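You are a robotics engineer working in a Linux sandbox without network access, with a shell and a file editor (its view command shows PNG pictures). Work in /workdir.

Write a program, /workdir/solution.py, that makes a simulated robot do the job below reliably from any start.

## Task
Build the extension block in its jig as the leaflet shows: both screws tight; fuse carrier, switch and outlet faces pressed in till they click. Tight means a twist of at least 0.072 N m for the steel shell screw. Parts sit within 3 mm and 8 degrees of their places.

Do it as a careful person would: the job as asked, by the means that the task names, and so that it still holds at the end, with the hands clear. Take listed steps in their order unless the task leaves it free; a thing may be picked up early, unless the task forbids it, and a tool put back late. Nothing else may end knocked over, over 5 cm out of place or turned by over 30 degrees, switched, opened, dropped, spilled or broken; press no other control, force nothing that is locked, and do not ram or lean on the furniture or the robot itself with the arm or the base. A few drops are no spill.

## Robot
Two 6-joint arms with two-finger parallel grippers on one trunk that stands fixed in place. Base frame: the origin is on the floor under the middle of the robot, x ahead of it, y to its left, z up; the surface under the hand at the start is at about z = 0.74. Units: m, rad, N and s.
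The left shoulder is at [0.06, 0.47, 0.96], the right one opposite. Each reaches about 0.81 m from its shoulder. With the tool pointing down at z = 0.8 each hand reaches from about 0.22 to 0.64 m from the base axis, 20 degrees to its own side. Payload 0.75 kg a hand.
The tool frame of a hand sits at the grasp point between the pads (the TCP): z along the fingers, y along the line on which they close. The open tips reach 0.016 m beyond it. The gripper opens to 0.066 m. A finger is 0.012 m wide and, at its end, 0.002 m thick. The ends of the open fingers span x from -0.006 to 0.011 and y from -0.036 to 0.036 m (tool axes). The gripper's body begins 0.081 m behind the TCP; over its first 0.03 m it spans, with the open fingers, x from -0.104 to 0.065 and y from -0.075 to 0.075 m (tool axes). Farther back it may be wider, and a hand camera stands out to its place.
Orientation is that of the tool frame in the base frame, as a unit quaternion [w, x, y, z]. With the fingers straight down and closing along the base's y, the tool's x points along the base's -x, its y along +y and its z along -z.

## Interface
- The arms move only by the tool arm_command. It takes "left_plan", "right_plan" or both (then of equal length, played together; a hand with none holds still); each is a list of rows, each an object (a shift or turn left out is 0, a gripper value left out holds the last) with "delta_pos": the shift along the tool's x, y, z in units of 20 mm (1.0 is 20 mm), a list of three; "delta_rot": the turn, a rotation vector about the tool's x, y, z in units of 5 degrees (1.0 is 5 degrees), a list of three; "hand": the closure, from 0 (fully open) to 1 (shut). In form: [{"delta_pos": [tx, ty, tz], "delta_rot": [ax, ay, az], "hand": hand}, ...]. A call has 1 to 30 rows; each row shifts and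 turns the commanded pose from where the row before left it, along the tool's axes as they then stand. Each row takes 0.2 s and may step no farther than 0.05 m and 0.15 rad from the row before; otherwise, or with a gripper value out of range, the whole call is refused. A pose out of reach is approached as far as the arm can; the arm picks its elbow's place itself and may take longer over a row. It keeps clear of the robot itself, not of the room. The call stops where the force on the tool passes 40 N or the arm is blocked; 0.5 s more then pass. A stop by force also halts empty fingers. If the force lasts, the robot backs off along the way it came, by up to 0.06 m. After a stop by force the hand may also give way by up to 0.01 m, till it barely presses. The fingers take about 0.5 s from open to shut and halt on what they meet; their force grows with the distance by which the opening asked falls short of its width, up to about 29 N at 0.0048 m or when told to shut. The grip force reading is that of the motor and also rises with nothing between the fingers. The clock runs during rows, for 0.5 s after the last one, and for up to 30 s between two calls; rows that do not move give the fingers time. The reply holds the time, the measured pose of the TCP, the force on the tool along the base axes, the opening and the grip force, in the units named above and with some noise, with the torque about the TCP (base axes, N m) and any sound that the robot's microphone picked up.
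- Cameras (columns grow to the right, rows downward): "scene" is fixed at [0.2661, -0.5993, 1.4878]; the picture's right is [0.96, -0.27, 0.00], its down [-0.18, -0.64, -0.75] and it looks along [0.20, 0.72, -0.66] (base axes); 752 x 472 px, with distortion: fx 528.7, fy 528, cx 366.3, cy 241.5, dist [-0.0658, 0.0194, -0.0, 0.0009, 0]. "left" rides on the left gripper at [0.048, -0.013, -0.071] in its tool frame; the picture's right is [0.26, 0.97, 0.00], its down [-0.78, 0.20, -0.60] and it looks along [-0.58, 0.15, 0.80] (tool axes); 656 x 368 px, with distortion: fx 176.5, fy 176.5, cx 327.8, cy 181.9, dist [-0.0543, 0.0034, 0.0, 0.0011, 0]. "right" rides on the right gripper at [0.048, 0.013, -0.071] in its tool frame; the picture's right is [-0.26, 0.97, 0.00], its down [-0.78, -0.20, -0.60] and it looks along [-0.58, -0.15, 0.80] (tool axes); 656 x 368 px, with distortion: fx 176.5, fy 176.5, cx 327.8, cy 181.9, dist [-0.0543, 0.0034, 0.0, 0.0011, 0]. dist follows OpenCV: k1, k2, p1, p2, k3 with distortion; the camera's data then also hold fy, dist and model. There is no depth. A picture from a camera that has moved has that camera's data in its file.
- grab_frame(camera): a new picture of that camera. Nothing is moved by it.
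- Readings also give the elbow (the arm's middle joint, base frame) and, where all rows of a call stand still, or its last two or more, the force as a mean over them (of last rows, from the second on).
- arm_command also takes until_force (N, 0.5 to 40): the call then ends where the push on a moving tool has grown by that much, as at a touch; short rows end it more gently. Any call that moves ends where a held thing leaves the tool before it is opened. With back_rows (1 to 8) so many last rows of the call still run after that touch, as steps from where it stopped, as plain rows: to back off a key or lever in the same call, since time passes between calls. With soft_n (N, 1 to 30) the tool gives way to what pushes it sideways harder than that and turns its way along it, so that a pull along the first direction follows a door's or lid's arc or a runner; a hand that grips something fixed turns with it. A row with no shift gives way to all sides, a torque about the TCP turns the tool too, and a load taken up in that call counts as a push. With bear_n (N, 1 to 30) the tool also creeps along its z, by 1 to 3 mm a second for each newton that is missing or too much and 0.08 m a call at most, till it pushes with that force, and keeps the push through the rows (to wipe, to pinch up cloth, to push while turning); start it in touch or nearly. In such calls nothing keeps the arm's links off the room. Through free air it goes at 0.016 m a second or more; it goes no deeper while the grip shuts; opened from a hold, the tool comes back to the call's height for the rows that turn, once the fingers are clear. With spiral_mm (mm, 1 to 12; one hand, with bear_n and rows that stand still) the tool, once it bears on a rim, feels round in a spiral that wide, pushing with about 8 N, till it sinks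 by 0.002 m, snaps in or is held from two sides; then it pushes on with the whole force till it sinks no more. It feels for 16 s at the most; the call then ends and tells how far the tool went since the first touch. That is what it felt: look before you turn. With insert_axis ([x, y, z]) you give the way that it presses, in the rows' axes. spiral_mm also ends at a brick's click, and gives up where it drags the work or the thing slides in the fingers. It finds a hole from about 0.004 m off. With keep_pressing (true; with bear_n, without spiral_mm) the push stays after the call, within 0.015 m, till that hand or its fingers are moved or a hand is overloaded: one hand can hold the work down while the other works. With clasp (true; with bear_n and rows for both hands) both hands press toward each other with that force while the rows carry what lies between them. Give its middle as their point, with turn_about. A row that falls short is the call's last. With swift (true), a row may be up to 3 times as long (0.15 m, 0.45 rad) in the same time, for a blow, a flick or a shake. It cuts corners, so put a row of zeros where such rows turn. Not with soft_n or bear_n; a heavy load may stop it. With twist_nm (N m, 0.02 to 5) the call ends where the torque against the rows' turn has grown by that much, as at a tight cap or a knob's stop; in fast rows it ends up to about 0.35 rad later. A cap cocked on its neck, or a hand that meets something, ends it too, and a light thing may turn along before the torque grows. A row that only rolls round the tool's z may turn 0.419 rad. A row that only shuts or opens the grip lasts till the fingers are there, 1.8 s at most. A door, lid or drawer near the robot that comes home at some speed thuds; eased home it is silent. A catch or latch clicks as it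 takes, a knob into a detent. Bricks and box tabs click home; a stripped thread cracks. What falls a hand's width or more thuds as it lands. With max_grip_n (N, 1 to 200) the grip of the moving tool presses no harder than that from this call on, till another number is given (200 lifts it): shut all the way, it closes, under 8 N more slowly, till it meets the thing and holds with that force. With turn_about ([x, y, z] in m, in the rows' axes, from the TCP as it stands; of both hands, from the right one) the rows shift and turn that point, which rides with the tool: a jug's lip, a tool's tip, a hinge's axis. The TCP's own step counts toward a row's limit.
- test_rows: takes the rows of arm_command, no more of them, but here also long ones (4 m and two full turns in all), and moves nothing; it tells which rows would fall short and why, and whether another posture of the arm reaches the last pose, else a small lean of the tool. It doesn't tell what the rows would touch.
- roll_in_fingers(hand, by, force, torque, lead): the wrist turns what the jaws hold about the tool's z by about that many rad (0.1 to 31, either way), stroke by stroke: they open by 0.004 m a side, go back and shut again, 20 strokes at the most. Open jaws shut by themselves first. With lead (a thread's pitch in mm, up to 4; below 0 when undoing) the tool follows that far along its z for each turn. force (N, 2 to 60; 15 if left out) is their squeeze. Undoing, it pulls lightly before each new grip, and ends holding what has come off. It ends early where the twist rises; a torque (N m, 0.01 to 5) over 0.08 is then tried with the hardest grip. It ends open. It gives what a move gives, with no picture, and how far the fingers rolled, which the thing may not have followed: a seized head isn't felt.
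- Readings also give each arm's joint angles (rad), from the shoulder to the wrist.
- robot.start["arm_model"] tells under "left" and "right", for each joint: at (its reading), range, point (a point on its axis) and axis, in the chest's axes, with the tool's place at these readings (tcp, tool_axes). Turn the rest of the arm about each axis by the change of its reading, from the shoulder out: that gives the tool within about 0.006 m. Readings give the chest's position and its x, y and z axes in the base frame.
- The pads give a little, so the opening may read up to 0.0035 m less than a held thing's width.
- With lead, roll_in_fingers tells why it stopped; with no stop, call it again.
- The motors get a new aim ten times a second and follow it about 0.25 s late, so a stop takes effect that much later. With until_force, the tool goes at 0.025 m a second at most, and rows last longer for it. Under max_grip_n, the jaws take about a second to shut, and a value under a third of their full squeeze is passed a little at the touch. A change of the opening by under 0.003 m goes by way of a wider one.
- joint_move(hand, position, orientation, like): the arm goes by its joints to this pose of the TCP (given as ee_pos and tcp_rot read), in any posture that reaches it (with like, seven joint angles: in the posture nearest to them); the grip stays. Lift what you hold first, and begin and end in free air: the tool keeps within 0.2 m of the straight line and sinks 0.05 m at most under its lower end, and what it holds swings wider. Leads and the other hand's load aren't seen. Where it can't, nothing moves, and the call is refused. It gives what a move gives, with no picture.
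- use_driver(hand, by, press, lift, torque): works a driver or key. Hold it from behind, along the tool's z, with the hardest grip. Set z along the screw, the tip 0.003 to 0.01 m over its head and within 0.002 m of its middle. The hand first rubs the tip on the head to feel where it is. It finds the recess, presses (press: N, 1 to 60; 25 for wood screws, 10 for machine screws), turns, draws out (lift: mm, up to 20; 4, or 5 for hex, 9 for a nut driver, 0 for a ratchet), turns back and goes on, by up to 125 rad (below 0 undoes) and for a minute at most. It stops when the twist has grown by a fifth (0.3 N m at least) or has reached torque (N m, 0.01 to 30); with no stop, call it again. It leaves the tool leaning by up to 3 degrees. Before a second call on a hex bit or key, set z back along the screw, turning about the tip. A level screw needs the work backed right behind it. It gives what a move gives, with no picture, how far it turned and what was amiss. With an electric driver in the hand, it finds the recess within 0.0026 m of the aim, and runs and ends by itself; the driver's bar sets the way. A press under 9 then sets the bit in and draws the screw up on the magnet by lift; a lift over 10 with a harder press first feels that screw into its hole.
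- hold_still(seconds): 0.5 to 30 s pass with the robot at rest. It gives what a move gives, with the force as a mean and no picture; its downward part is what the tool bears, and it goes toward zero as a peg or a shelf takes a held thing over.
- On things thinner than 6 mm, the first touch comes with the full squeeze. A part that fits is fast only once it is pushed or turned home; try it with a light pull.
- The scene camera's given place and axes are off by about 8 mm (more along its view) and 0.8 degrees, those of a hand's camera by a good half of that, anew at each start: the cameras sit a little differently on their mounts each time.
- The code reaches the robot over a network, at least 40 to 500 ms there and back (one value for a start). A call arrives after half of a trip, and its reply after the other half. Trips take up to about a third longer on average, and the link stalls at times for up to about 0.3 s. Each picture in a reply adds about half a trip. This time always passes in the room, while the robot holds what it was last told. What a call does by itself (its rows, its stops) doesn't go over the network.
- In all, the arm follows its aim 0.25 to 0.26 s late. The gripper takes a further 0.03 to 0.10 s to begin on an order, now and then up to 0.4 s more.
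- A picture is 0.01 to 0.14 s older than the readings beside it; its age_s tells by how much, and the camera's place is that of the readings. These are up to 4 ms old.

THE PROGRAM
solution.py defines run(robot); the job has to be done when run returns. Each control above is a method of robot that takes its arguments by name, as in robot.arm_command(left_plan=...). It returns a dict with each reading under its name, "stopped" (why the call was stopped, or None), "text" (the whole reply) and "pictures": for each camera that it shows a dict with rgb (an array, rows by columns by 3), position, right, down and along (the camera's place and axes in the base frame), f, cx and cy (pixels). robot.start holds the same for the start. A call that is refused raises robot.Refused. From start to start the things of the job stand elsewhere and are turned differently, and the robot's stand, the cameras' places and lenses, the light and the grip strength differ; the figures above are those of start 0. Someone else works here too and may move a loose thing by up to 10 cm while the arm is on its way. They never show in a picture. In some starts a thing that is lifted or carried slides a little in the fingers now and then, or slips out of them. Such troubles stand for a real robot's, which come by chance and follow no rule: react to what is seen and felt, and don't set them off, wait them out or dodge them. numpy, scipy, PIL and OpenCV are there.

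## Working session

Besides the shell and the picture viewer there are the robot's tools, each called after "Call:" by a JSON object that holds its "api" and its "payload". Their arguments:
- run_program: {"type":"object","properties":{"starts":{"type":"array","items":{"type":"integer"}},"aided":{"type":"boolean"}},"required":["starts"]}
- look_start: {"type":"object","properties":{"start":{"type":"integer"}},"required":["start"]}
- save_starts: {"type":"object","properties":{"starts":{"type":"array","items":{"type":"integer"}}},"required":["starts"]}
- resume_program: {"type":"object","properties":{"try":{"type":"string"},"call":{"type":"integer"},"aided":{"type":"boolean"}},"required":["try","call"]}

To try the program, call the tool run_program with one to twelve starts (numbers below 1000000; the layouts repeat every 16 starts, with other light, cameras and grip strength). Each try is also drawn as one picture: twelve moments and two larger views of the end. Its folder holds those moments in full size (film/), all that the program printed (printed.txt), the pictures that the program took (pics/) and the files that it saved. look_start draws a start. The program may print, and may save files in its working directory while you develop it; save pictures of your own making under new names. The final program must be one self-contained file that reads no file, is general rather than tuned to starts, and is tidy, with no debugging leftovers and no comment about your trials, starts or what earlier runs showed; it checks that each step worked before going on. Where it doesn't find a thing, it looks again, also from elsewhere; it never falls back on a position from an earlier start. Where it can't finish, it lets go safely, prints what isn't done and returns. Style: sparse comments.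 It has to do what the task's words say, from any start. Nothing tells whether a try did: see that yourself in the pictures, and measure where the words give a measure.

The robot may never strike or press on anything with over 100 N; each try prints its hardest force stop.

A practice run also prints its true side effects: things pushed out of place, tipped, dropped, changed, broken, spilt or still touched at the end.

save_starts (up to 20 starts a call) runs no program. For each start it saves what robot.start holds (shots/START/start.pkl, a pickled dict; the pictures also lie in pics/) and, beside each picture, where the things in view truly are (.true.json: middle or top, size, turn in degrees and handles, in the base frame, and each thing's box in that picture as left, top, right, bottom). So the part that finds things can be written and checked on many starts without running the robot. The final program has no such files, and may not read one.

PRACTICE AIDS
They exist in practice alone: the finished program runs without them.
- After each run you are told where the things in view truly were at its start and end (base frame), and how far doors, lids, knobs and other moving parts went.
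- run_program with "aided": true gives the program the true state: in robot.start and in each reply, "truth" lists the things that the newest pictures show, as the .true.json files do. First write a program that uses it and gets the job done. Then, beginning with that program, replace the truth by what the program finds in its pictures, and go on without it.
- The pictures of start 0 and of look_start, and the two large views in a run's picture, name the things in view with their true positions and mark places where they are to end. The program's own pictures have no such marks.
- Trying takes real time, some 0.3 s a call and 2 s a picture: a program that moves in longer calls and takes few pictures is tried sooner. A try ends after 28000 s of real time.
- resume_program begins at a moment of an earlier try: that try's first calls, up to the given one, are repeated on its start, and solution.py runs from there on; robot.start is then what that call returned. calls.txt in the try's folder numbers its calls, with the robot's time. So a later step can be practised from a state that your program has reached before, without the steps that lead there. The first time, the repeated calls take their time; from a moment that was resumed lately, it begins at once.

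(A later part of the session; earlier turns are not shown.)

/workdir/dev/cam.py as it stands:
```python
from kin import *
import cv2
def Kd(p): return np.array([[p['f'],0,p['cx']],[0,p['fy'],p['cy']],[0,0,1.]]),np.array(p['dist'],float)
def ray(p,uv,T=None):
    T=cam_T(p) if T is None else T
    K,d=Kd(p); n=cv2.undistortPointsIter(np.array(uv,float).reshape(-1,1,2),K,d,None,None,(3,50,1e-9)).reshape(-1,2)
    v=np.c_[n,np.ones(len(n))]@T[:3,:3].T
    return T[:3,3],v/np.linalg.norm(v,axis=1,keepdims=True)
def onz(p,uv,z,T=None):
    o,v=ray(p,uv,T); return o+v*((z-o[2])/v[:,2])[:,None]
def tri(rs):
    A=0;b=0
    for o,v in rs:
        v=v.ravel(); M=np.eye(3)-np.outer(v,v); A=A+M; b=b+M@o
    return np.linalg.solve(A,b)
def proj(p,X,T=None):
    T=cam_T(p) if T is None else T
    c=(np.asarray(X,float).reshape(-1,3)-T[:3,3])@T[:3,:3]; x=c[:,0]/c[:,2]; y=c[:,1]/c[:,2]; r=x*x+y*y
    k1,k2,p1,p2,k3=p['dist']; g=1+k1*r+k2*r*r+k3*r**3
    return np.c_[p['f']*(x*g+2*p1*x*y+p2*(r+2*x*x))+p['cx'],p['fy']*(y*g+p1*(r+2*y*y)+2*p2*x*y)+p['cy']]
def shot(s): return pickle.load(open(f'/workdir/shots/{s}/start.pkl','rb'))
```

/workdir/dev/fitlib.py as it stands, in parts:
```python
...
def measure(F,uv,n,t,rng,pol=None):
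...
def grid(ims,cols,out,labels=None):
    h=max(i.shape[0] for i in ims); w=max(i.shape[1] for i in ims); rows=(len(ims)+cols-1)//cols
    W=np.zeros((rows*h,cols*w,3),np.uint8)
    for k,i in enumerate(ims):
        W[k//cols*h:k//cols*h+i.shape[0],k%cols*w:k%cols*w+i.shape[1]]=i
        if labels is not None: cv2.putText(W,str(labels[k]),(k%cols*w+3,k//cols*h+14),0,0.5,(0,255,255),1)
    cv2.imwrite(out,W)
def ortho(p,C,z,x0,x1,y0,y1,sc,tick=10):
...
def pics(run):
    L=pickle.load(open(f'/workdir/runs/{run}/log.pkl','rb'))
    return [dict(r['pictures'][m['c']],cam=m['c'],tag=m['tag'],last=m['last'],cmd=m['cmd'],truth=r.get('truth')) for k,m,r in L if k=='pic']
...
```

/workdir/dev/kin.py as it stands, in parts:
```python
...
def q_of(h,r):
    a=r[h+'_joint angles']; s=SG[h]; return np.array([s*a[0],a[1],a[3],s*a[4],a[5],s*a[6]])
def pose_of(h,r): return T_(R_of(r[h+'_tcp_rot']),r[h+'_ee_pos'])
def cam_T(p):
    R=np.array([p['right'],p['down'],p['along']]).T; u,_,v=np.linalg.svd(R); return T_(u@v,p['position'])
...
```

View /workdir/v/a.png

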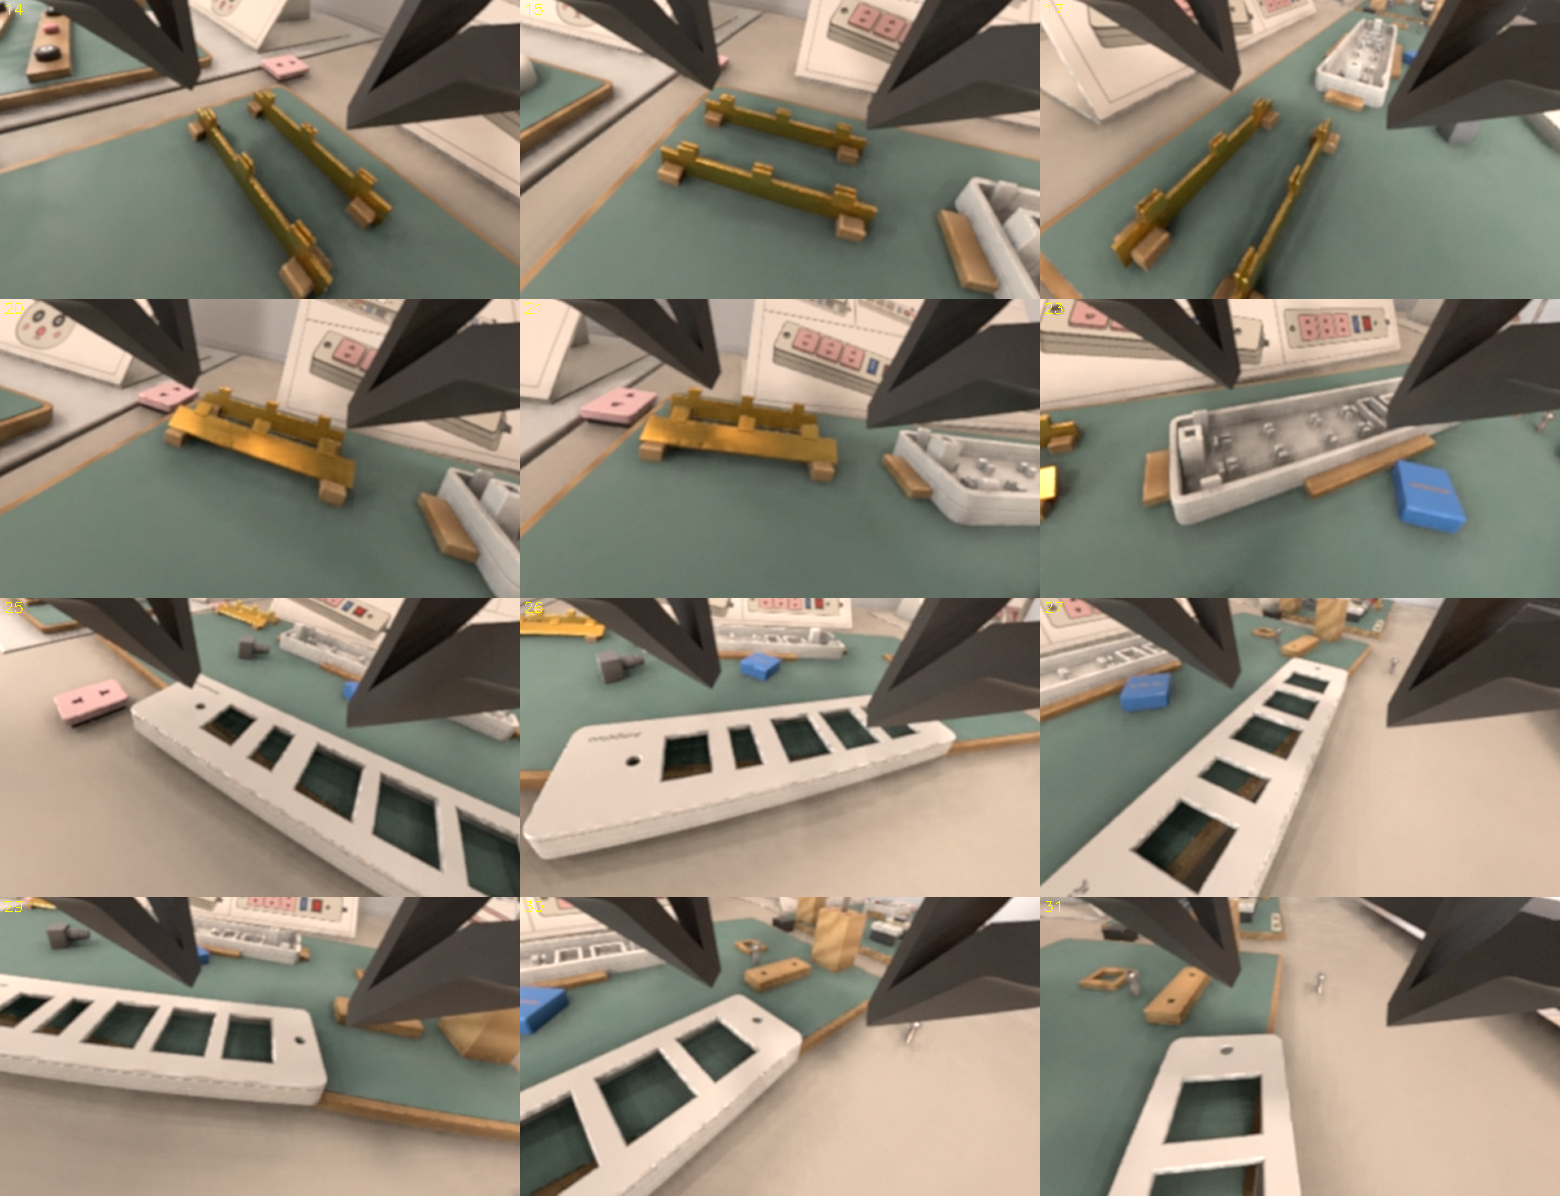

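```bash
cd /workdir/dev; export OMP_NUM_THREADS=1; python3 t4.py 006_start9; cat > c1.py <<'E'
from models import *
from scipy.optimize import least_squares
import sys
S0=T_(Rz(-np.pi/2),[.55,.045,.752])
def X0(h):
    s=1 if h=='left' else -1; R=np.array([[.255*s,-.775,-.579],[.967,.205*s,.153*s],[0,-.6,.8]]); u,_,v=np.linalg.svd(R); return T_(u@v,[.048,-.0135*s,-.0713])
def ex(x): return T_(rv(x[3:]),x[:3])
def tau(h,q):
    T,J,e,w=fk(h,q,True); Jw=J[3:]; pts=[SH[h],SH[h],e,w,w,w]
    ms=[(.5*(SH[h]+e),.8,2),(.5*(e+w),.7,3),(w+.02*T[:3,2],.4,5),(T[:3,3]-.11*T[:3,2],.6,6)]
    return np.array([sum(np.cross(c-pts[j],[0,0,-9.81*m])@Jw[:,j] for c,m,n in ms if j<n) for j in range(6)])
for run in sys.argv[1:]:
    V=pickle.load(open(f'V_{run}.pkl','rb')); V=[v for v in V if v['score']>.75*np.median([u['score'] for u in V])]; h=V[0]['p']['cam']
    Q=[q_of(h,v['p']['last']) for v in V]; Pm=[pose_of(h,v['p']['last']) for v in V]; 
    Q=[ik(h,P) for P in Pm]; TA=[tau(h,q) for q in Q]; E=[ik(h,v['p']['cmd'][h])-q for v,q in zip(V,Q)]
    Xg=inv(Pm[0])@cam_T(V[0]['p'])
    print(run,h,len(V),'given cam',Xg[:3,3],np.degrees(lg(X0(h)[:3,:3].T@Xg[:3,:3])))
    def pred(x,k):
        q=Q[k]+x[:6]+x[15:21]*TA[k]+x[21:27]*np.tanh((E[k]-np.median(E,axis=0)*[0,1,1,0,1,0])/.002)+x[33:39]*np.tanh(TA[k]/.05)
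        T=fk(h,q); B=T_(None,SH[h]); return B@ex(x[27:33])@inv(B)@T@Xg@ex(x[6:12])
    def res(x,sig,raw=False):
        S=T_(Rz(x[14]),[x[12],x[13],0]); S=T_(None,S0[:3,3])@S@T_(S0[:3,:3]); R=[]
        for k,v in enumerate(V):
            D=inv(pred(x,k))@S@v['C']; d=v['C']@inv(D)@inv(v['C']); d=np.r_[d[:3,3],lg(d[:3,:3])]
            cov=np.linalg.inv(v['H'])*.5+np.diag([.0002]*3+[.001]*3)**2
            R.append(d if raw else np.linalg.cholesky(np.linalg.inv(cov)).T@d)
        return np.array(R) if raw else np.r_[np.ravel(R),x/sig]
    for name,on in [('off',''),('off+sag','s'),('sag+base','sb'),('sag+lash','sl'),('sag+grav','sg'),('all','slbg')]:
        sig=np.r_[[.05]*6,[.004]*3,[.008]*3,.002,.002,.01,[.02 if 's' in on else 1e-7]*6,[.005 if 'l' in on else 1e-7]*6,[.005 if 'b' in on else 1e-7]*3,[.01 if 'b' in on else 1e-7]*3,[.01 if 'g' in on else 1e-7]*6]
        r=least_squares(lambda y:res(y*sig,sig),np.zeros(len(sig))); x=r.x*sig; R=res(x,sig,True)
        print(' %-9s chi %.2f'%(name,np.sqrt(2*r.cost/len(V)/6)),'rms mm',np.round(R[:,:3].std(0)*1e3,2),'deg',np.round(np.degrees(R[:,3:].std(0)),2))
        if name in('off+sag','all'): print('    off',np.round(x[:6]*1e3),'cam',np.round(x[6:12]*1e3,1),'S',np.round(x[12:15]*1e3,1),'sag',np.round(x[15:21]*1e3,1)); 
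        if name=='all': print('    lash',np.round(x[21:27]*1e3,1),'base',np.round(x[27:33]*1e3,1),'grav',np.round(x[33:39]*1e3,1))
E
python3 c1.py 005_start14 005_start13 005_start2 006_start9
```

```text
006_start9 [0.39 0.37 0.42 0.38 0.41 0.43 0.38 0.42 0.39 0.39 0.37 0.4  0.36 0.37 0.39 0.4  0.39 0.41 0.4  0.37 0.45 0.41 0.44 0.42]
005_start14 left 22 given cam [ 0.0484 -0.0122 -0.0714] [ 0.1431 -0.0436  0.0833]
 off       chi 2.66 rms mm [0.97 0.85 1.06] deg [0.62 0.25 0.12]
 off+sag   chi 2.63 rms mm [0.95 0.87 1.02] deg [0.63 0.26 0.12]
    off [ 18.   2.  -9. -11.  71.  73.] cam [ 5.6  2.   0.5  0.8 -1.6 -0.3] S [-8.4  6.3 11.5] sag [  0.   -0.3   2.2  -3.4 -10.3   0. ]
 sag+base  chi 2.53 rms mm [0.98 0.84 1.03] deg [0.62 0.25 0.12]
 sag+lash  chi 2.50 rms mm [0.84 0.89 1.02] deg [0.63 0.27 0.12]
 sag+grav  chi 2.63 rms mm [0.96 0.87 1.02] deg [0.63 0.26 0.12]
 all       chi 2.37 rms mm [0.87 0.8  1.03] deg [0.6  0.27 0.12]
    off [ 13.  18. -11. -10.  68.  72.] cam [ 5.5  1.5  0.8  0.3 -0.7  0.4] S [-1.4  0.5  8.2] sag [-0.  -0.2  2.1  6.4 -8.  -0. ]
    lash [-0.4  0.1  0.6  1.  -1.  -0.1] base [  8.7  -3.1   3.  -10.5  -5.7   0.5] grav [ 0.   0.7 -0.4  0.6  1.1  0. ]
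005_start13 left 22 given cam [ 0.0475 -0.0123 -0.071 ] [ 0.1037  0.0109 -0.0653]
 off       chi 1.41 rms mm [0.35 0.3  0.5 ] deg [0.24 0.17 0.09]
 off+sag   chi 1.40 rms mm [0.34 0.3  0.49] deg [0.25 0.17 0.09]
    off [ 12.  -4.   1. -20.  27.  22.] cam [ 1.   1.8 -1.1 -0.4 -2.6 -1.5] S [-3.3  2.3  6.4] sag [-0.   0.1  0.7  0.3 -0.1  0. ]
 sag+base  chi 1.27 rms mm [0.35 0.28 0.46] deg [0.24 0.17 0.09]
 sag+lash  chi 1.28 rms mm [0.32 0.28 0.45] deg [0.25 0.17 0.09]
 sag+grav  chi 1.39 rms mm [0.34 0.31 0.49] deg [0.25 0.17 0.09]
 all       chi 1.17 rms mm [0.32 0.27 0.43] deg [0.25 0.16 0.09]
    off [ 10.   4.   2. -19.  26.  22.] cam [ 0.9  1.9 -0.9  0.4 -2.1 -1.1] S [-0.6  0.1  4.6] sag [ 0.  -0.  -0.3 -0.5 -0.6  0. ]
    lash [ 0.1  0.3  0.7 -0.3  0.9 -0.5] base [ 3.5 -0.5  1.2 -4.6 -0.2  0.4] grav [-0.   0.2  0.1  0.2  0.6  0. ]
005_start2 left 22 given cam [ 0.048  -0.0119 -0.0714] [ 0.1816 -0.0195 -0.0379]
 off       chi 2.82 rms mm [1.07 0.6  1.12] deg [0.86 0.37 0.17]
 off+sag   chi 2.80 rms mm [1.07 0.58 1.11] deg [0.87 0.37 0.17]
    off [-11.  -7.   1.  12. -31.   4.] cam [ 6.  -0.3 -3.4 -4.9  3.6  1.3] S [ 2.7 -1.7 -7.3] sag [ 0.   0.3  0.5  4.2 -0.1  0. ]
 sag+base  chi 2.71 rms mm [1.08 0.55 1.12] deg [0.85 0.37 0.18]
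 sag+lash  chi 2.73 rms mm [1.03 0.61 1.08] deg [0.89 0.37 0.18]
 sag+grav  chi 2.79 rms mm [1.05 0.61 1.1 ] deg [0.87 0.37 0.17]
 all       chi 2.65 rms mm [1.03 0.61 1.08] deg [0.86 0.38 0.18]
    off [ -8.  -9.   3.  13. -29.   2.] cam [ 5.9  0.8 -4.6 -4.2  4.3  1.8] S [ 0.4 -0.1 -3.1] sag [ 0.   0.2 -0.   4.9 -9.4 -0. ]
    lash [-0.3  0.4  0.3  0.1 -0.2 -0.3] base [-2.5  0.4 -1.8 -2.1  5.2 -0.3] grav [-0.  -0.4  0.1 -0.9  0.9  0. ]
006_start9 right 24 given cam [ 0.0477  0.0126 -0.0715] [ 0.0837 -0.0372  0.0493]
 off       chi 1.45 rms mm [0.45 0.53 0.56] deg [0.26 0.3  0.23]
 off+sag   chi 1.38 rms mm [0.41 0.49 0.54] deg [0.27 0.3  0.22]
    off [-23.  -6.   7.  51.  10.  -0.] cam [-6.4  2.4 -7.9  1.8  3.6  4.2] S [ -1.6  -0.8 -10. ] sag [ 0.   0.1  0.1 -9.5  3.2 -0. ]
 sag+base  chi 1.36 rms mm [0.41 0.48 0.52] deg [0.26 0.3  0.22]
 sag+lash  chi 1.31 rms mm [0.36 0.49 0.47] deg [0.27 0.29 0.21]
 sag+grav  chi 1.38 rms mm [0.41 0.49 0.54] deg [0.27 0.29 0.22]
 all       chi 1.25 rms mm [0.36 0.49 0.44] deg [0.26 0.3  0.22]
    off [-19.   5.  18.  48.   5.  -0.] cam [-6.5  1.1 -6.7  0.2  3.3  4.1] S [-0.4  0.2 -6.2] sag [-0.   0.5 -2.8  1.8  7.1  0. ]
    lash [-0.2 -0.3 -0.6  0.5 -0.2  1.3] base [ 2.5 -0.9  4.5  9.  -2.9 -0.7] grav [-0.   0.2  0.7  0.2  1.3  0. ]
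```

```bash
cd /workdir/dev; cat > s1.py <<'E'
import json,glob,numpy as np
for s in range(16):
    T={}
    for f in glob.glob(f'/workdir/shots/{s}/pics/*.true.json'):
        for t in json.load(open(f))['things']: T[(t['name'],tuple(t['centre']))]=t
    b=[t for t in T.values() if t['name'].startswith('extension block work')][0]['centre']
    out=[]
    for t in T.values():
        k={'grey cord sleeve':'SL','upper block shell':'UP','blue fuse carrier':'FU','black mains switch':'SW','steel shell screw':'sc','pink outlet face':'fa'}.get(t['name'])
        if not k: continue
        c=t['centre']; d=np.hypot(c[0]-.06,.47-abs(c[1])); on=abs(c[0]-b[0])<.125 and abs(c[1]-b[1])<.268
        out.append('%s(%d,%d)%s%d/y%d%s'%(k,c[0]*1e3,c[1]*1e3,'B' if on else '_',d*1e3,t['yaw'],'/t%d'%t['tilt'] if t['tilt'] else ''))
    print(s,b[:2],' '.join(sorted(out)))
E
python3 s1.py
```

```text
0 [0.505, 0.045] FU(492,57)B597/y131 SL(478,155)B523/y-61 SW(586,-243)_572/y-3/t90 UP(389,36)B544/y98 fa(369,198)_411/y68/t23 fa(429,324)_396/y103/t44 fa(657,337)_611/y-93 sc(356,-136)_446/y16 sc(485,-123)B548/y-52Traceback (most recent call last):
  File "/workdir/dev/s1.py", line 6, in <module>
    b=[t for t in T.values() if t['name'].startswith('extension block work')][0]['centre']
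      ~~~~~~~~~~~~~~~~~~~~~~~~~~~~~~~~~~~~~~~~~~~~~~~~~~~~~~~~~~~~~~~~~~~~~~~^^^
IndexError: list index out of range
```

```bash
cd /workdir/dev; sed -i "s/b=\[t for t in T.values() if t\['name'\].startswith('extension block work')\]\[0\]\['centre'\]/b={3:[.555,-.055],4:[.505,-.005],7:[.505,-.005]}.get(s,[.505,.045])/" s1.py; python3 s1.py
```

```text
0 [0.505, 0.045] FU(492,57)B597/y131 SL(478,155)B523/y-61 SW(586,-243)_572/y-3/t90 UP(389,36)B544/y98 fa(369,198)_411/y68/t23 fa(429,324)_396/y103/t44 fa(657,337)_611/y-93 sc(356,-136)_446/y16 sc(485,-123)B548/y-52
1 [0.505, 0.045] FU(599,-36)B692/y-165 SL(612,-182)B622/y162 SW(610,-82)B673/y-90 UP(443,45)B572/y-90 fa(313,-41)_498/y-153 fa(313,70)_473/y-30 fa(475,329)_438/y-81/t10 sc(342,-99)_466/y-161 sc(507,-240)_502/y178
2 [0.505, 0.045] FU(557,-104)B617/y-70 SL(332,-36)_512/y-26 SW(615,111)B660/y96 UP(444,-49)B569/y-88 fa(309,19)_515/y-100 fa(457,156)B506/y-87 fa(622,41)B707/y154 sc(377,135)_461/y-58
3 [0.555, -0.055] FU(414,-116)_500/y-92/t90 SL(675,-192)B674/y-57 SW(667,-343)_620/y-156/t90 UP(493,-55)B599/y-90 fa(353,114)_461/y-1 fa(375,-18)_550/y-129 fa(507,117)B569/y-113 sc(457,-270)B444/y163 sc(530,-301)B499/y67
4 [0.505, -0.005] FU(580,-289)_550/y131 SL(383,-122)B474/y133 SW(619,-136)B651/y172 UP(443,-5)B602/y-90 fa(361,87)_487/y-1 fa(393,156)B457/y-135 fa(683,250)_660/y-178 sc(396,-37)B548/y75
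5 [0.505, 0.045] FU(401,-114)B492/y-169 SL(614,148)B640/y158 SW(603,-144)B633/y-77 UP(443,45)B572/y-90 fa(323,158)_408/y145 fa(350,-77)_488/y-90 fa(716,313)_674/y-137 sc(339,43)_510/y-117 sc(372,61)_514/y-41
6 [0.505, 0.045] FU(536,-189)B552/y106 SL(540,-240)_532/y161 SW(340,-218)_376/y-72/t90 UP(388,82)B508/y-9 fa(341,-5)_543/y21 fa(397,296)B379/y26 fa(499,322)_463/y-163/t26 sc(359,165)_427/y105 sc(491,-129)B549/y-172
7 [0.505, -0.005] FU(484,-251)B477/y-168 SL(616,-78)B680/y-133 SW(413,-149)B477/y-116 UP(396,-11)B568/y-124 fa(469,232)B473/y57 fa(618,89)B675/y-119 fa(636,272)_609/y-74/t23 sc(354,-221)_385/y153 sc(474,-167)B513/y-99
8 [0.505, 0.045] FU(467,153)B515/y-77 SL(476,-71)B576/y-55 SW(348,-119)_454/y102/t90 UP(395,44)B541/y18 fa(314,270)_323/y115 fa(429,236)B436/y15 fa(690,303)_651/y-59 sc(554,-221)B553/y-87 sc(593,-205)B595/y37
9 [0.505, 0.045] FU(408,-87)B517/y81 SL(615,-184)B624/y-44 SW(361,33)_530/y-1 UP(443,45)B572/y-90 fa(310,52)_487/y170 fa(328,161)_409/y-34 fa(468,292)B445/y35 sc(575,-228)_569/y103/t81 sc(590,-135)B626/y170
10 [0.505, 0.045] FU(664,-194)_664/y-119 SL(481,84)B571/y-44 SW(434,-36)B572/y48 UP(340,199)_389/y82/t12 fa(374,35)_536/y21/t36 fa(429,331)_394/y162/t22 fa(634,192)_637/y90/t43 sc(437,86)B538/y-20 sc(499,-59)B601/y-128
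11 [0.505, 0.045] FU(396,-64)B527/y91 SL(652,-219)_643/y-105/t90 SW(349,-106)_464/y-128 UP(337,127)_440/y-106/t7 fa(304,-44)_490/y-33 fa(411,308)B386/y-164/t8 fa(473,165)B513/y-49 sc(425,125)B502/y-41
12 [0.505, 0.045] FU(347,-131)_444/y149 SL(621,-99)B672/y3 SW(540,-241)_531/y-10/t90 UP(400,45)B544/y135 fa(351,190)_403/y-71 fa(375,266)_375/y-75/t31 fa(453,325)_418/y89/t30
13 [0.505, 0.045] FU(363,-185)_415/y94/t90 SL(507,-177)B534/y93 SW(589,-215)B587/y-109 UP(443,45)B572/y-90 fa(293,236)_330/y0 fa(365,128)_458/y96/t23 fa(614,103)B664/y11 sc(343,-77)_484/y87
14 [0.505, 0.045] FU(420,-107)B511/y-49 SL(340,-108)_457/y-97 SW(349,-51)_509/y60 UP(443,45)B572/y-90 fa(334,27)_520/y96 fa(454,198)B478/y102 fa(621,61)B694/y55 sc(496,-10)B633/y12 sc(523,-197)B537/y-38
15 [0.505, 0.045] FU(444,74)B551/y98 SL(535,-216)B538/y-155 SW(402,-116)B492/y-178 UP(389,214)B416/y-107 fa(288,68)_462/y70 fa(327,-97)_458/y79 fa(499,328)_461/y-90 sc(568,-142)B604/y115
```

```bash
cd /workdir/dev; cat > a6.py <<'E'
from fitlib import *
P=[p for p in pics('005_start13') if p['tag']=='fing']; print([(p['cam'],p['last'][p['cam']+'_gripper_width']) for p in P])
def cr(p,x0=190,x1=470,y0=110,y1=368,sc=2.2):
    im=p['rgb'][y0:y1,x0:x1,::-1]; im=(255*np.clip(im/200,0,1)**0.55).astype(np.uint8)
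    return cv2.resize(im,None,fx=sc,fy=sc,interpolation=cv2.INTER_CUBIC)
L=[p for p in P if p['cam']=='left']
grid([cr(L[i]) for i in (0,2,5)],3,'/workdir/v/a.png')
E
python3 a6.py
```

```text
[('left', 0.066), ('left', 0.0458), ('left', 0.0332), ('left', 0.0201), ('left', 0.0099), ('left', 0.0)]
```

View /workdir/v/a.png

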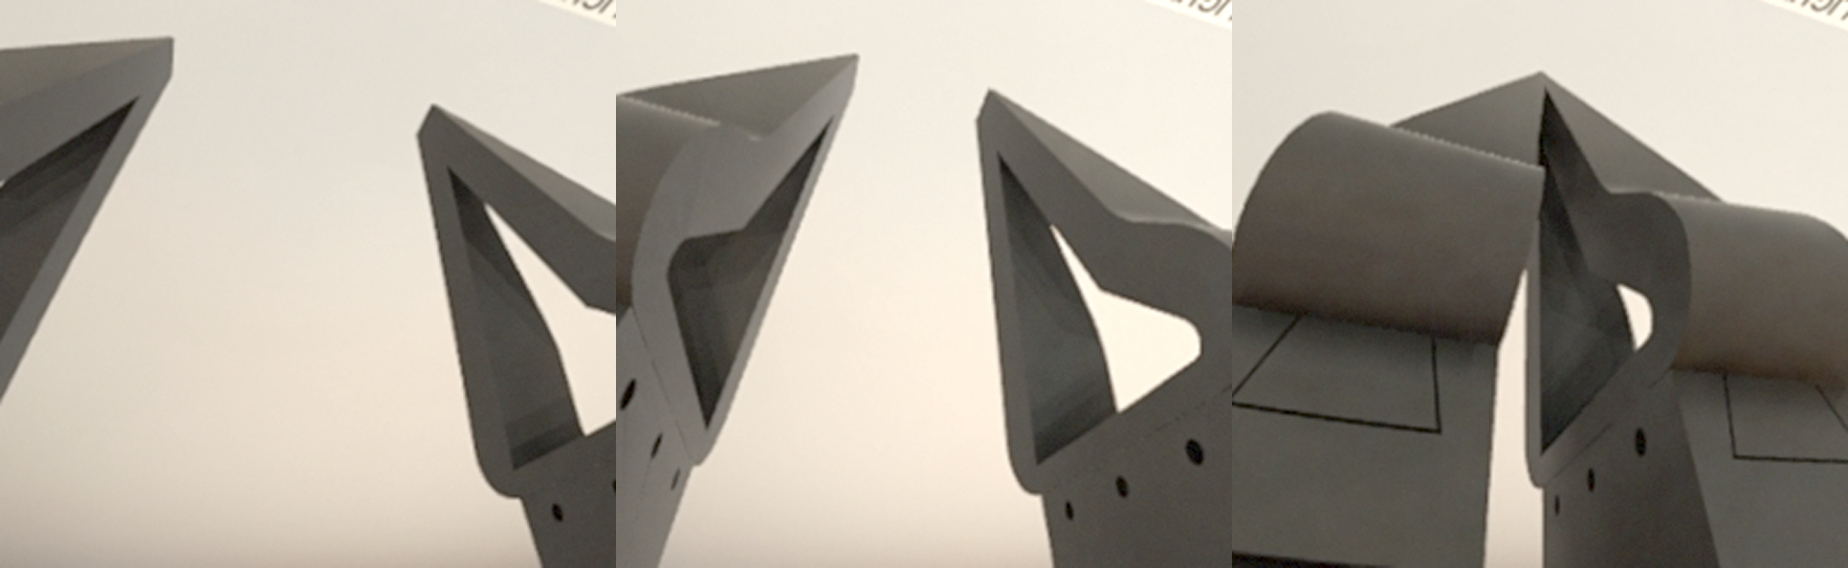

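```bash
cd /workdir/dev; cat > a7.py <<'E'
from fitlib import *
P=[p for p in pics('005_start13') if p['tag']=='fing' and p['cam']=='left']
X=inv(pose_of('left',P[0]['last']))@cam_T(P[0])@T_(rv([0,-.002,-.001]),[.001,.0018,-.001])
ims=[]
for k,s in((0,1),(0,-1),(2,1),(2,-1)):
    p=P[k]; w=p['last']['left_gripper_width']
    C=inv(T_(np.array([[1,0,0],[0,0,-1],[0,1,0.]]),[0,s*w/2,0]))@X
    ims.append(ortho(dict(p,rgb=(255*np.clip(p['rgb']/200,0,1)**.6).astype(np.uint8)),C,0,-30,45,-85,25,5.5))
grid(ims,4,'/workdir/v/a.png')
E
python3 a7.py
```

```text
(no output)
```

View /workdir/v/a.png

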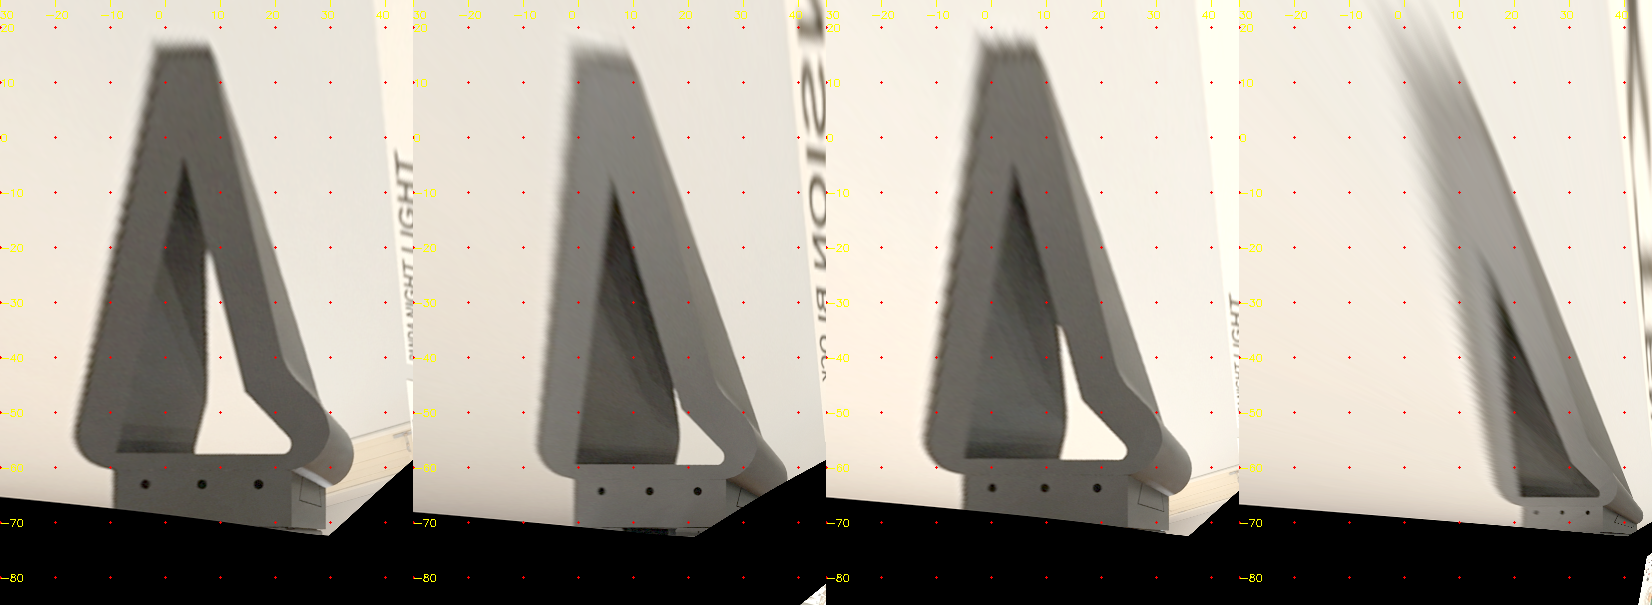

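```bash
cd /workdir/dev; export OMP_NUM_THREADS=1; cat > a8.py <<'E'
from models import *
V=pickle.load(open('V_005_start13.pkl','rb'))
B=T_(None,[0,-.045,0])  # board centre in shell frame
ims=[];ws=[]
xs=np.arange(-290,400,.5); ys=np.arange(110,-215,-.5); X,Y=np.meshgrid(xs,ys); Pn=np.c_[X.ravel(),Y.ravel(),X.ravel()*0]/1e3
for v in V+pickle.load(open('V_006_start9.pkl','rb'))*0:
    p=v['p']; C=v['C']; c=(Pn-C[:3,3])@C[:3,:3]; uv=proj(p,Pn,C).reshape(*X.shape,2).astype(np.float32)
    ok=(c[:,2]>.4*np.linalg.norm(c,axis=1)).reshape(X.shape)&(cv2.remap((~v['mask']).astype(np.uint8),uv[...,0],uv[...,1],cv2.INTER_NEAREST)>0)
    d=np.linalg.norm(c,axis=1).reshape(X.shape); w=ok*(C[2,3]/d**2)**8
    ims.append(cv2.remap(p['rgb'],uv[...,0],uv[...,1],cv2.INTER_CUBIC)); ws.append(w)
k=np.argmax(ws,0); im=np.take_along_axis(np.array(ims),k[None,...,None],0)[0][...,::-1].copy()
for x in range(-280,400,20):
    u=int((x+290)*2); cv2.putText(im,str(x),(u-10,10),0,.35,(0,0,255))
    for y in range(100,-215,-20): cv2.circle(im,(u,int((110-y)*2)),1,(0,0,255),-1)
for y in range(100,-215,-20): cv2.putText(im,str(y),(0,int((110-y)*2)+4),0,.35,(0,0,255))
cv2.imwrite('/workdir/v/a.png',im)
E
python3 a8.py
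```

```text
/workdir/dev/a8.py:7: RuntimeWarning: overflow encountered in cast
  p=v['p']; C=v['C']; c=(Pn-C[:3,3])@C[:3,:3]; uv=proj(p,Pn,C).reshape(*X.shape,2).astype(np.float32)
```

View /workdir/v/a.png

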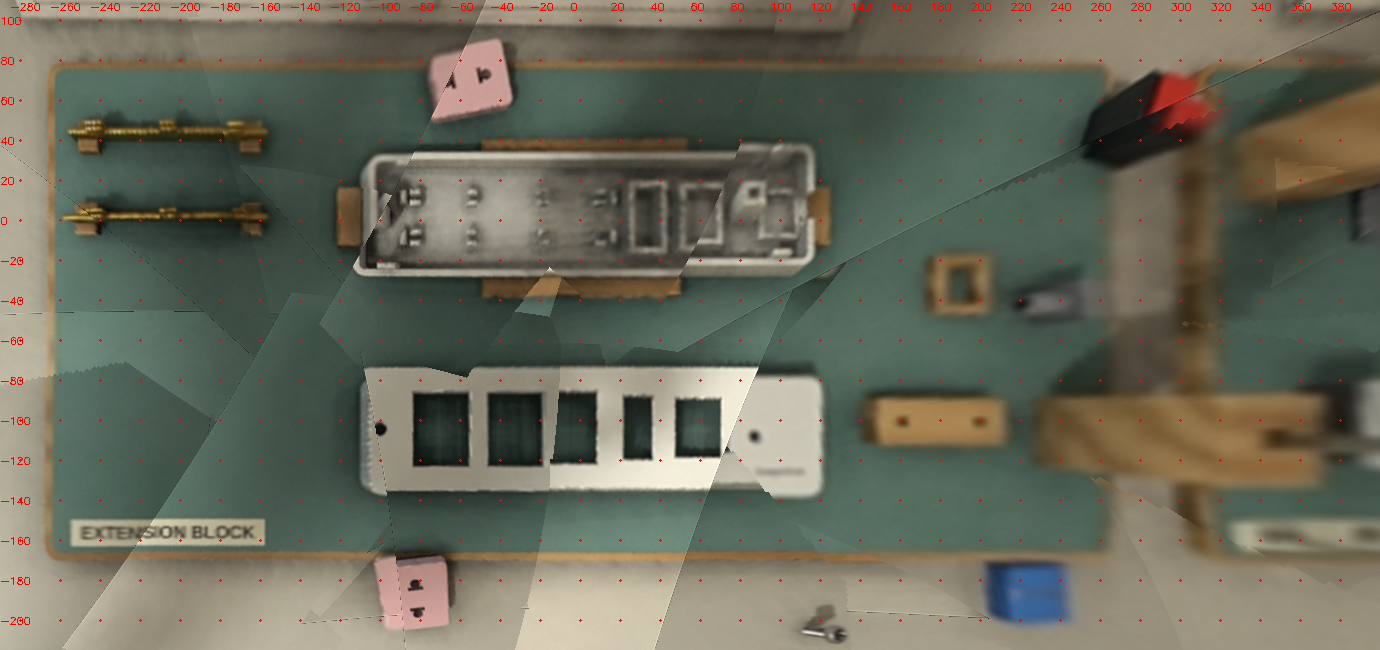

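```bash
cd /workdir/dev; export OMP_NUM_THREADS=1; cat > f1.py <<'E'
from fitlib import *
from scipy.optimize import least_squares
def ex(x): return T_(rv(x[3:]),x[:3])
# groups of pictures sharing one mount
G=[]
for s in range(16):
    d=shot(s)
    for h in SH: G.append([(d['pictures'][h],d[h+'_gripper_width'],inv(pose_of(h,d))@cam_T(d['pictures'][h]))])
for r in('005_start13','005_start14','005_start2'):
    P=[p for p in pics(r) if p['tag']=='fing']
    for h in SH:
        g=[(p,p['last'][h+'_gripper_width'],inv(pose_of(h,p['last']))@cam_T(p)) for p in P if p['cam']==h and p['last'][h+'_gripper_width']>.03]
        if g: G.append(g)
print(len(G))
def wires(g,w,s):
    A=np.array([[g[0],g[1],16],[g[2],g[3],16],[g[4],g[5],16]]); B=np.array([[g[6],g[7],-50],[g[8],g[9],-30]])
    f=lambda a:np.c_[a[:,0],s*(a[:,1]+w*500),a[:,2]]/1e3
    L=lambda a,b,t:f(a+(b-a)*np.array(t)[:,None])
    return [L(A[0],B[0],np.linspace(.1,.95,14)),L(A[0],A[1],np.linspace(.3,.7,3)),L(A[2],B[1],np.linspace(.12,.95,12))]
g0=np.array([-1.2,0,8,0,8,1.5,-9,4,20,18.])
# manual start
p13=[x for x in G if len(x)>1][0]; pk={(0,-1):[[(172,75),(0,400)],[(172,75),(172,38)],[(172,38),(0,50)]],(0,1):[[(418,135),(478,462)],[(418,135),(433,105)],[(433,105),(615,207)]],
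 (2,-1):[[(240,85),(89,455)],[(240,85),(241,55)],[(241,55),(6,95)]],(2,1):[[(361,120),(394,460)],[(361,120),(374,90)],[(374,90),(584,222)]]}
def r0(x):
    R=[]
    for (k,s),ls in pk.items():
        p,w,X=p13[k]
        for W,l in zip(wires(x[:10],w,s),ls):
            _,v=ray(p,np.array(l)/2.2+[190,110],X@ex(x[10:])); n=np.cross(*v); n/=np.linalg.norm(n); d=W-(X@ex(x[10:]))[:3,3]; R+=list(d@n/np.linalg.norm(d,axis=1)*176)
    return np.r_[R,(x[:10]-g0)/np.array([.3,.3,.3,.3,1,1,20,20,20,20]),x[10:]/np.array([.004]*3+[.005]*3)]
r=least_squares(r0,np.r_[g0,np.zeros(6)],x_scale=np.r_[np.ones(10),np.ones(6)*1e-3]); g=r.x[:10]; print(r.x,np.sqrt(2*r.cost/len(r.fun)))
sig=np.array([.004]*3+[.005]*3); XS=[np.zeros(6) for _ in G]
def geo(g,x,p,w,X):
    U=[];N=[]
    for s in(-1,1):
        for k,W in enumerate(wires(g,w,s)):
            uv=proj(p,W,X@ex(x)); t=np.gradient(uv,axis=0); t/=np.linalg.norm(t,axis=1,keepdims=True); U.append(uv); N.append(np.c_[-t[:,1],t[:,0]]*(s if k==0 else -s))
    return np.vstack(U),np.vstack(N)
for rng in (22,16,10,6,4,3,2,2,2,2):
    A=np.diag(np.r_[1/np.array([1,.3,1,.3,2,2,20,20,20,20])**2]); b=A@(g0-g); keep=[]; rs=[]
    for gi,grp in enumerate(G):
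        Js=[];Ys=[];Ws=[];x=XS[gi]
        for p,w,X in grp:
            uv,n=geo(g,x,p,w,X); F=np.log(p['rgb'].mean(2).astype(np.float32)+60)
            off,gr,sg=measure(F,uv,n,np.c_[n[:,1],-n[:,0]],rng,np.ones(len(uv))); k=gr.argmax(1); i=np.arange(len(k))
            ok=(uv[:,1]<360)&(gr[i,k]>.04)
            J=np.array([((geo(g+d[:10]*.01,x+d[10:]*1e-5,p,w,X)[0]-uv)*n).sum(1)/(.01 if d[:10].any() else 1e-5) for d in np.eye(16)]).T
            Js.append(J[ok]);Ys.append(off[i,k][ok])
        J=np.vstack(Js); y=np.concatenate(Ys); dx=np.zeros(6)
        for sc in np.geomspace(rng,max(.4,rng/6),6):
            w=1/(1+((y-J[:,10:]@dx)/sc)**2)**2/sc**2; H=J[:,10:].T@(J[:,10:]*w[:,None])+np.diag(1/sig**2); c=J[:,10:].T@(w*y)-x/sig**2; dx=np.linalg.solve(H,c)
        Bm=J[:,10:].T@(J[:,:10]*w[:,None]); A+=J[:,:10].T@(J[:,:10]*w[:,None])-Bm.T@np.linalg.solve(H,Bm); b+=J[:,:10].T@(w*y)-Bm.T@dx; keep.append((H,c,Bm)); rs.append(np.median(np.abs(y-J[:,10:]@dx)))
    dg=np.linalg.solve(A,b)*(rng<7); g=g+dg
    for gi,(H,c,Bm) in enumerate(keep): XS[gi]=XS[gi]+np.linalg.solve(H,c-Bm@dg)
print(g.round(2)); print(np.round(rs,2)); X=np.array([np.r_[grp[0][2][:3,:3]@x[:3],x[3:]] for grp,x in zip(G,XS)])*1e3; print(X.mean(0),X.std(0)); print(X[[26,28,4,19]].round(1)); print(X[32:].round(1)); print(np.sqrt(np.diag(np.linalg.inv(H)))*1e3)
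print(np.array(XS)[[26,28,4,19]]*1e3)
E
python3 f1.py
```

```text
35
[ -1.178   -0.0387   7.9954   0.0368   7.9204   1.8322 -27.6327   7.9813  16.3211  24.8994   0.0001   0.0018  -0.0007   0.       0.0038  -0.0073] 0.2705455290484785
[ -1.34   0.05   8.     0.02   8.3    2.45 -25.17   6.68  17.46  22.69]
[0.15 0.14 0.08 0.07 0.16 0.17 0.07 0.09 0.09 0.16 0.11 0.11 0.13 0.08 0.14 0.09 0.11 0.12 0.09 0.1  0.08 0.1  0.09 0.07 0.09 0.15 0.07 0.11 0.11 0.09 0.07 0.07 0.19 0.29 0.17]
[ 0.06   -0.0555 -0.9322 -0.2856  1.1842 -0.1222] [4.5059 3.3158 4.6948 3.169  3.4867 3.9724]
[[-0.7  0.9 -1.8  2.9  0.9 -3.9]
 [-0.6  4.4 -0.2  2.3  6.4 -6.3]
 [ 3.8  4.3 -3.2 -3.6  5.7  3. ]
 [ 4.5 -6.1 -5.7  2.4 -0.1 -0.3]]
[[-0.8  0.6 -1.9  0.5  5.5 -5.1]
 [ 0.5  4.9 -0.2  0.9  4.6 -3.3]
 [ 4.1  4.5 -3.1 -4.4  5.8  3.5]]
[0.1834 0.1615 0.1387 1.8441 1.8854 0.8054]
[[ 0.6995  1.8489 -0.9303  2.8866  0.8728 -3.914 ]
 [ 4.1044  1.4914  0.8749  2.2869  6.4092 -6.3221]
 [ 5.1161 -0.1777 -4.0899 -3.6489  5.6549  3.0398]
 [-7.0405  1.1847 -6.1788  2.4235 -0.0731 -0.3165]]
```

```bash
cd /workdir/dev; export OMP_NUM_THREADS=1; cat > k1.py <<'E'
from fitlib import *
import glob
rows={'left':[],'right':[]}
for run in ['005_start13','005_start14','005_start2','006_start2','006_start9','004_start9']:
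    L=pickle.load(open(f'/workdir/runs/{run}/log.pkl','rb')); prev={}
    R={'left':[],'right':[]}
    for k,m,r in L:
        if k!='move': continue
        if r['stopped']: break
        h=m['h']; q=q_of(h,r); qc=ik(h,m['cmd'][h])
        if qc is None: continue
        T,J,e,w=fk(h,q,True); tau=J.T@np.r_[r[h+'_ft_force'],r[h+'_torque']]
        R[h].append(np.r_[qc-q,tau,q])
    for h in R:
        A=np.array(R[h])
        if len(A)<20: continue
        A=A[(np.abs(A[:,:6])<.08).all(1)&(A[:,14]>.6)]
        out=[]
        for j in range(6):
            c=np.polyfit(A[:,j],A[:,6+j],1); res=A[:,6+j]-np.polyval(c,A[:,j]); out.append('k=%.0f b=%.2f r=%.2f tau[%.2f,%.2f]'%(-c[0],c[1],res.std(),*np.percentile(A[:,6+j],[3,97])))
        print(run,h,len(A)); print('   '+'\n   '.join(out))
E
python3 k1.py
```

```text
005_start13 left 94
   k=51 b=-0.12 r=0.52 tau[-1.16,0.76]
   k=-15 b=0.74 r=0.74 tau[-0.90,2.05]
   k=232 b=1.54 r=1.85 tau[-3.36,4.02]
   k=9 b=0.02 r=0.21 tau[-0.39,0.31]
   k=-52 b=0.45 r=1.88 tau[-2.52,2.98]
   k=13 b=-0.02 r=0.07 tau[-0.16,0.16]
005_start14 left 94
   k=32 b=-0.08 r=0.42 tau[-1.20,0.66]
   k=-6 b=0.62 r=0.82 tau[-1.19,2.02]
   k=255 b=1.88 r=1.92 tau[-3.67,4.03]
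   k=8 b=0.01 r=0.18 tau[-0.28,0.32]
   k=38 b=-0.03 r=1.93 tau[-2.88,2.98]
   k=13 b=-0.01 r=0.06 tau[-0.14,0.15]
005_start2 left 94
   k=59 b=-0.10 r=0.49 tau[-1.25,0.84]
   k=-20 b=0.76 r=0.95 tau[-1.43,2.44]
   k=209 b=2.32 r=2.34 tau[-3.83,4.49]
   k=8 b=-0.05 r=0.19 tau[-0.35,0.31]
   k=24 b=0.10 r=2.10 tau[-2.84,3.38]
   k=7 b=-0.02 r=0.06 tau[-0.13,0.13]
006_start2 left 51
   k=29 b=-0.31 r=0.56 tau[-1.46,0.53]
   k=66 b=-0.16 r=1.29 tau[-1.86,2.93]
   k=89 b=2.00 r=2.13 tau[-3.51,4.02]
   k=0 b=0.10 r=0.24 tau[-0.31,0.52]
   k=9 b=-0.12 r=1.61 tau[-2.77,2.99]
   k=0 b=-0.01 r=0.06 tau[-0.12,0.09]
006_start9 right 26
   k=22 b=0.02 r=0.60 tau[-1.02,1.03]
   k=-26 b=0.79 r=1.07 tau[-1.67,2.18]
   k=102 b=1.31 r=2.86 tau[-3.95,4.28]
   k=1 b=-0.02 r=0.15 tau[-0.33,0.21]
   k=19 b=-0.07 r=2.66 tau[-3.78,3.72]
   k=9 b=0.03 r=0.07 tau[-0.13,0.13]
004_start9 left 37
   k=71 b=-0.10 r=0.41 tau[-2.37,0.45]
   k=45 b=-0.19 r=1.18 tau[-1.96,2.74]
   k=212 b=1.12 r=1.82 tau[-3.40,4.70]
   k=9 b=0.02 r=0.24 tau[-0.95,0.14]
   k=99 b=-0.33 r=1.88 tau[-2.80,4.22]
   k=7 b=-0.03 r=0.14 tau[-0.39,0.15]
004_start9 right 25
   k=105 b=0.06 r=0.59 tau[-1.35,1.05]
   k=77 b=-0.71 r=1.68 tau[-4.34,2.42]
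   k=119 b=2.27 r=2.02 tau[-3.39,3.83]
   k=4 b=-0.03 r=0.16 tau[-0.31,0.24]
   k=102 b=-0.71 r=1.67 tau[-3.03,3.36]
   k=1 b=-0.00 r=0.10 tau[-0.16,0.13]
```

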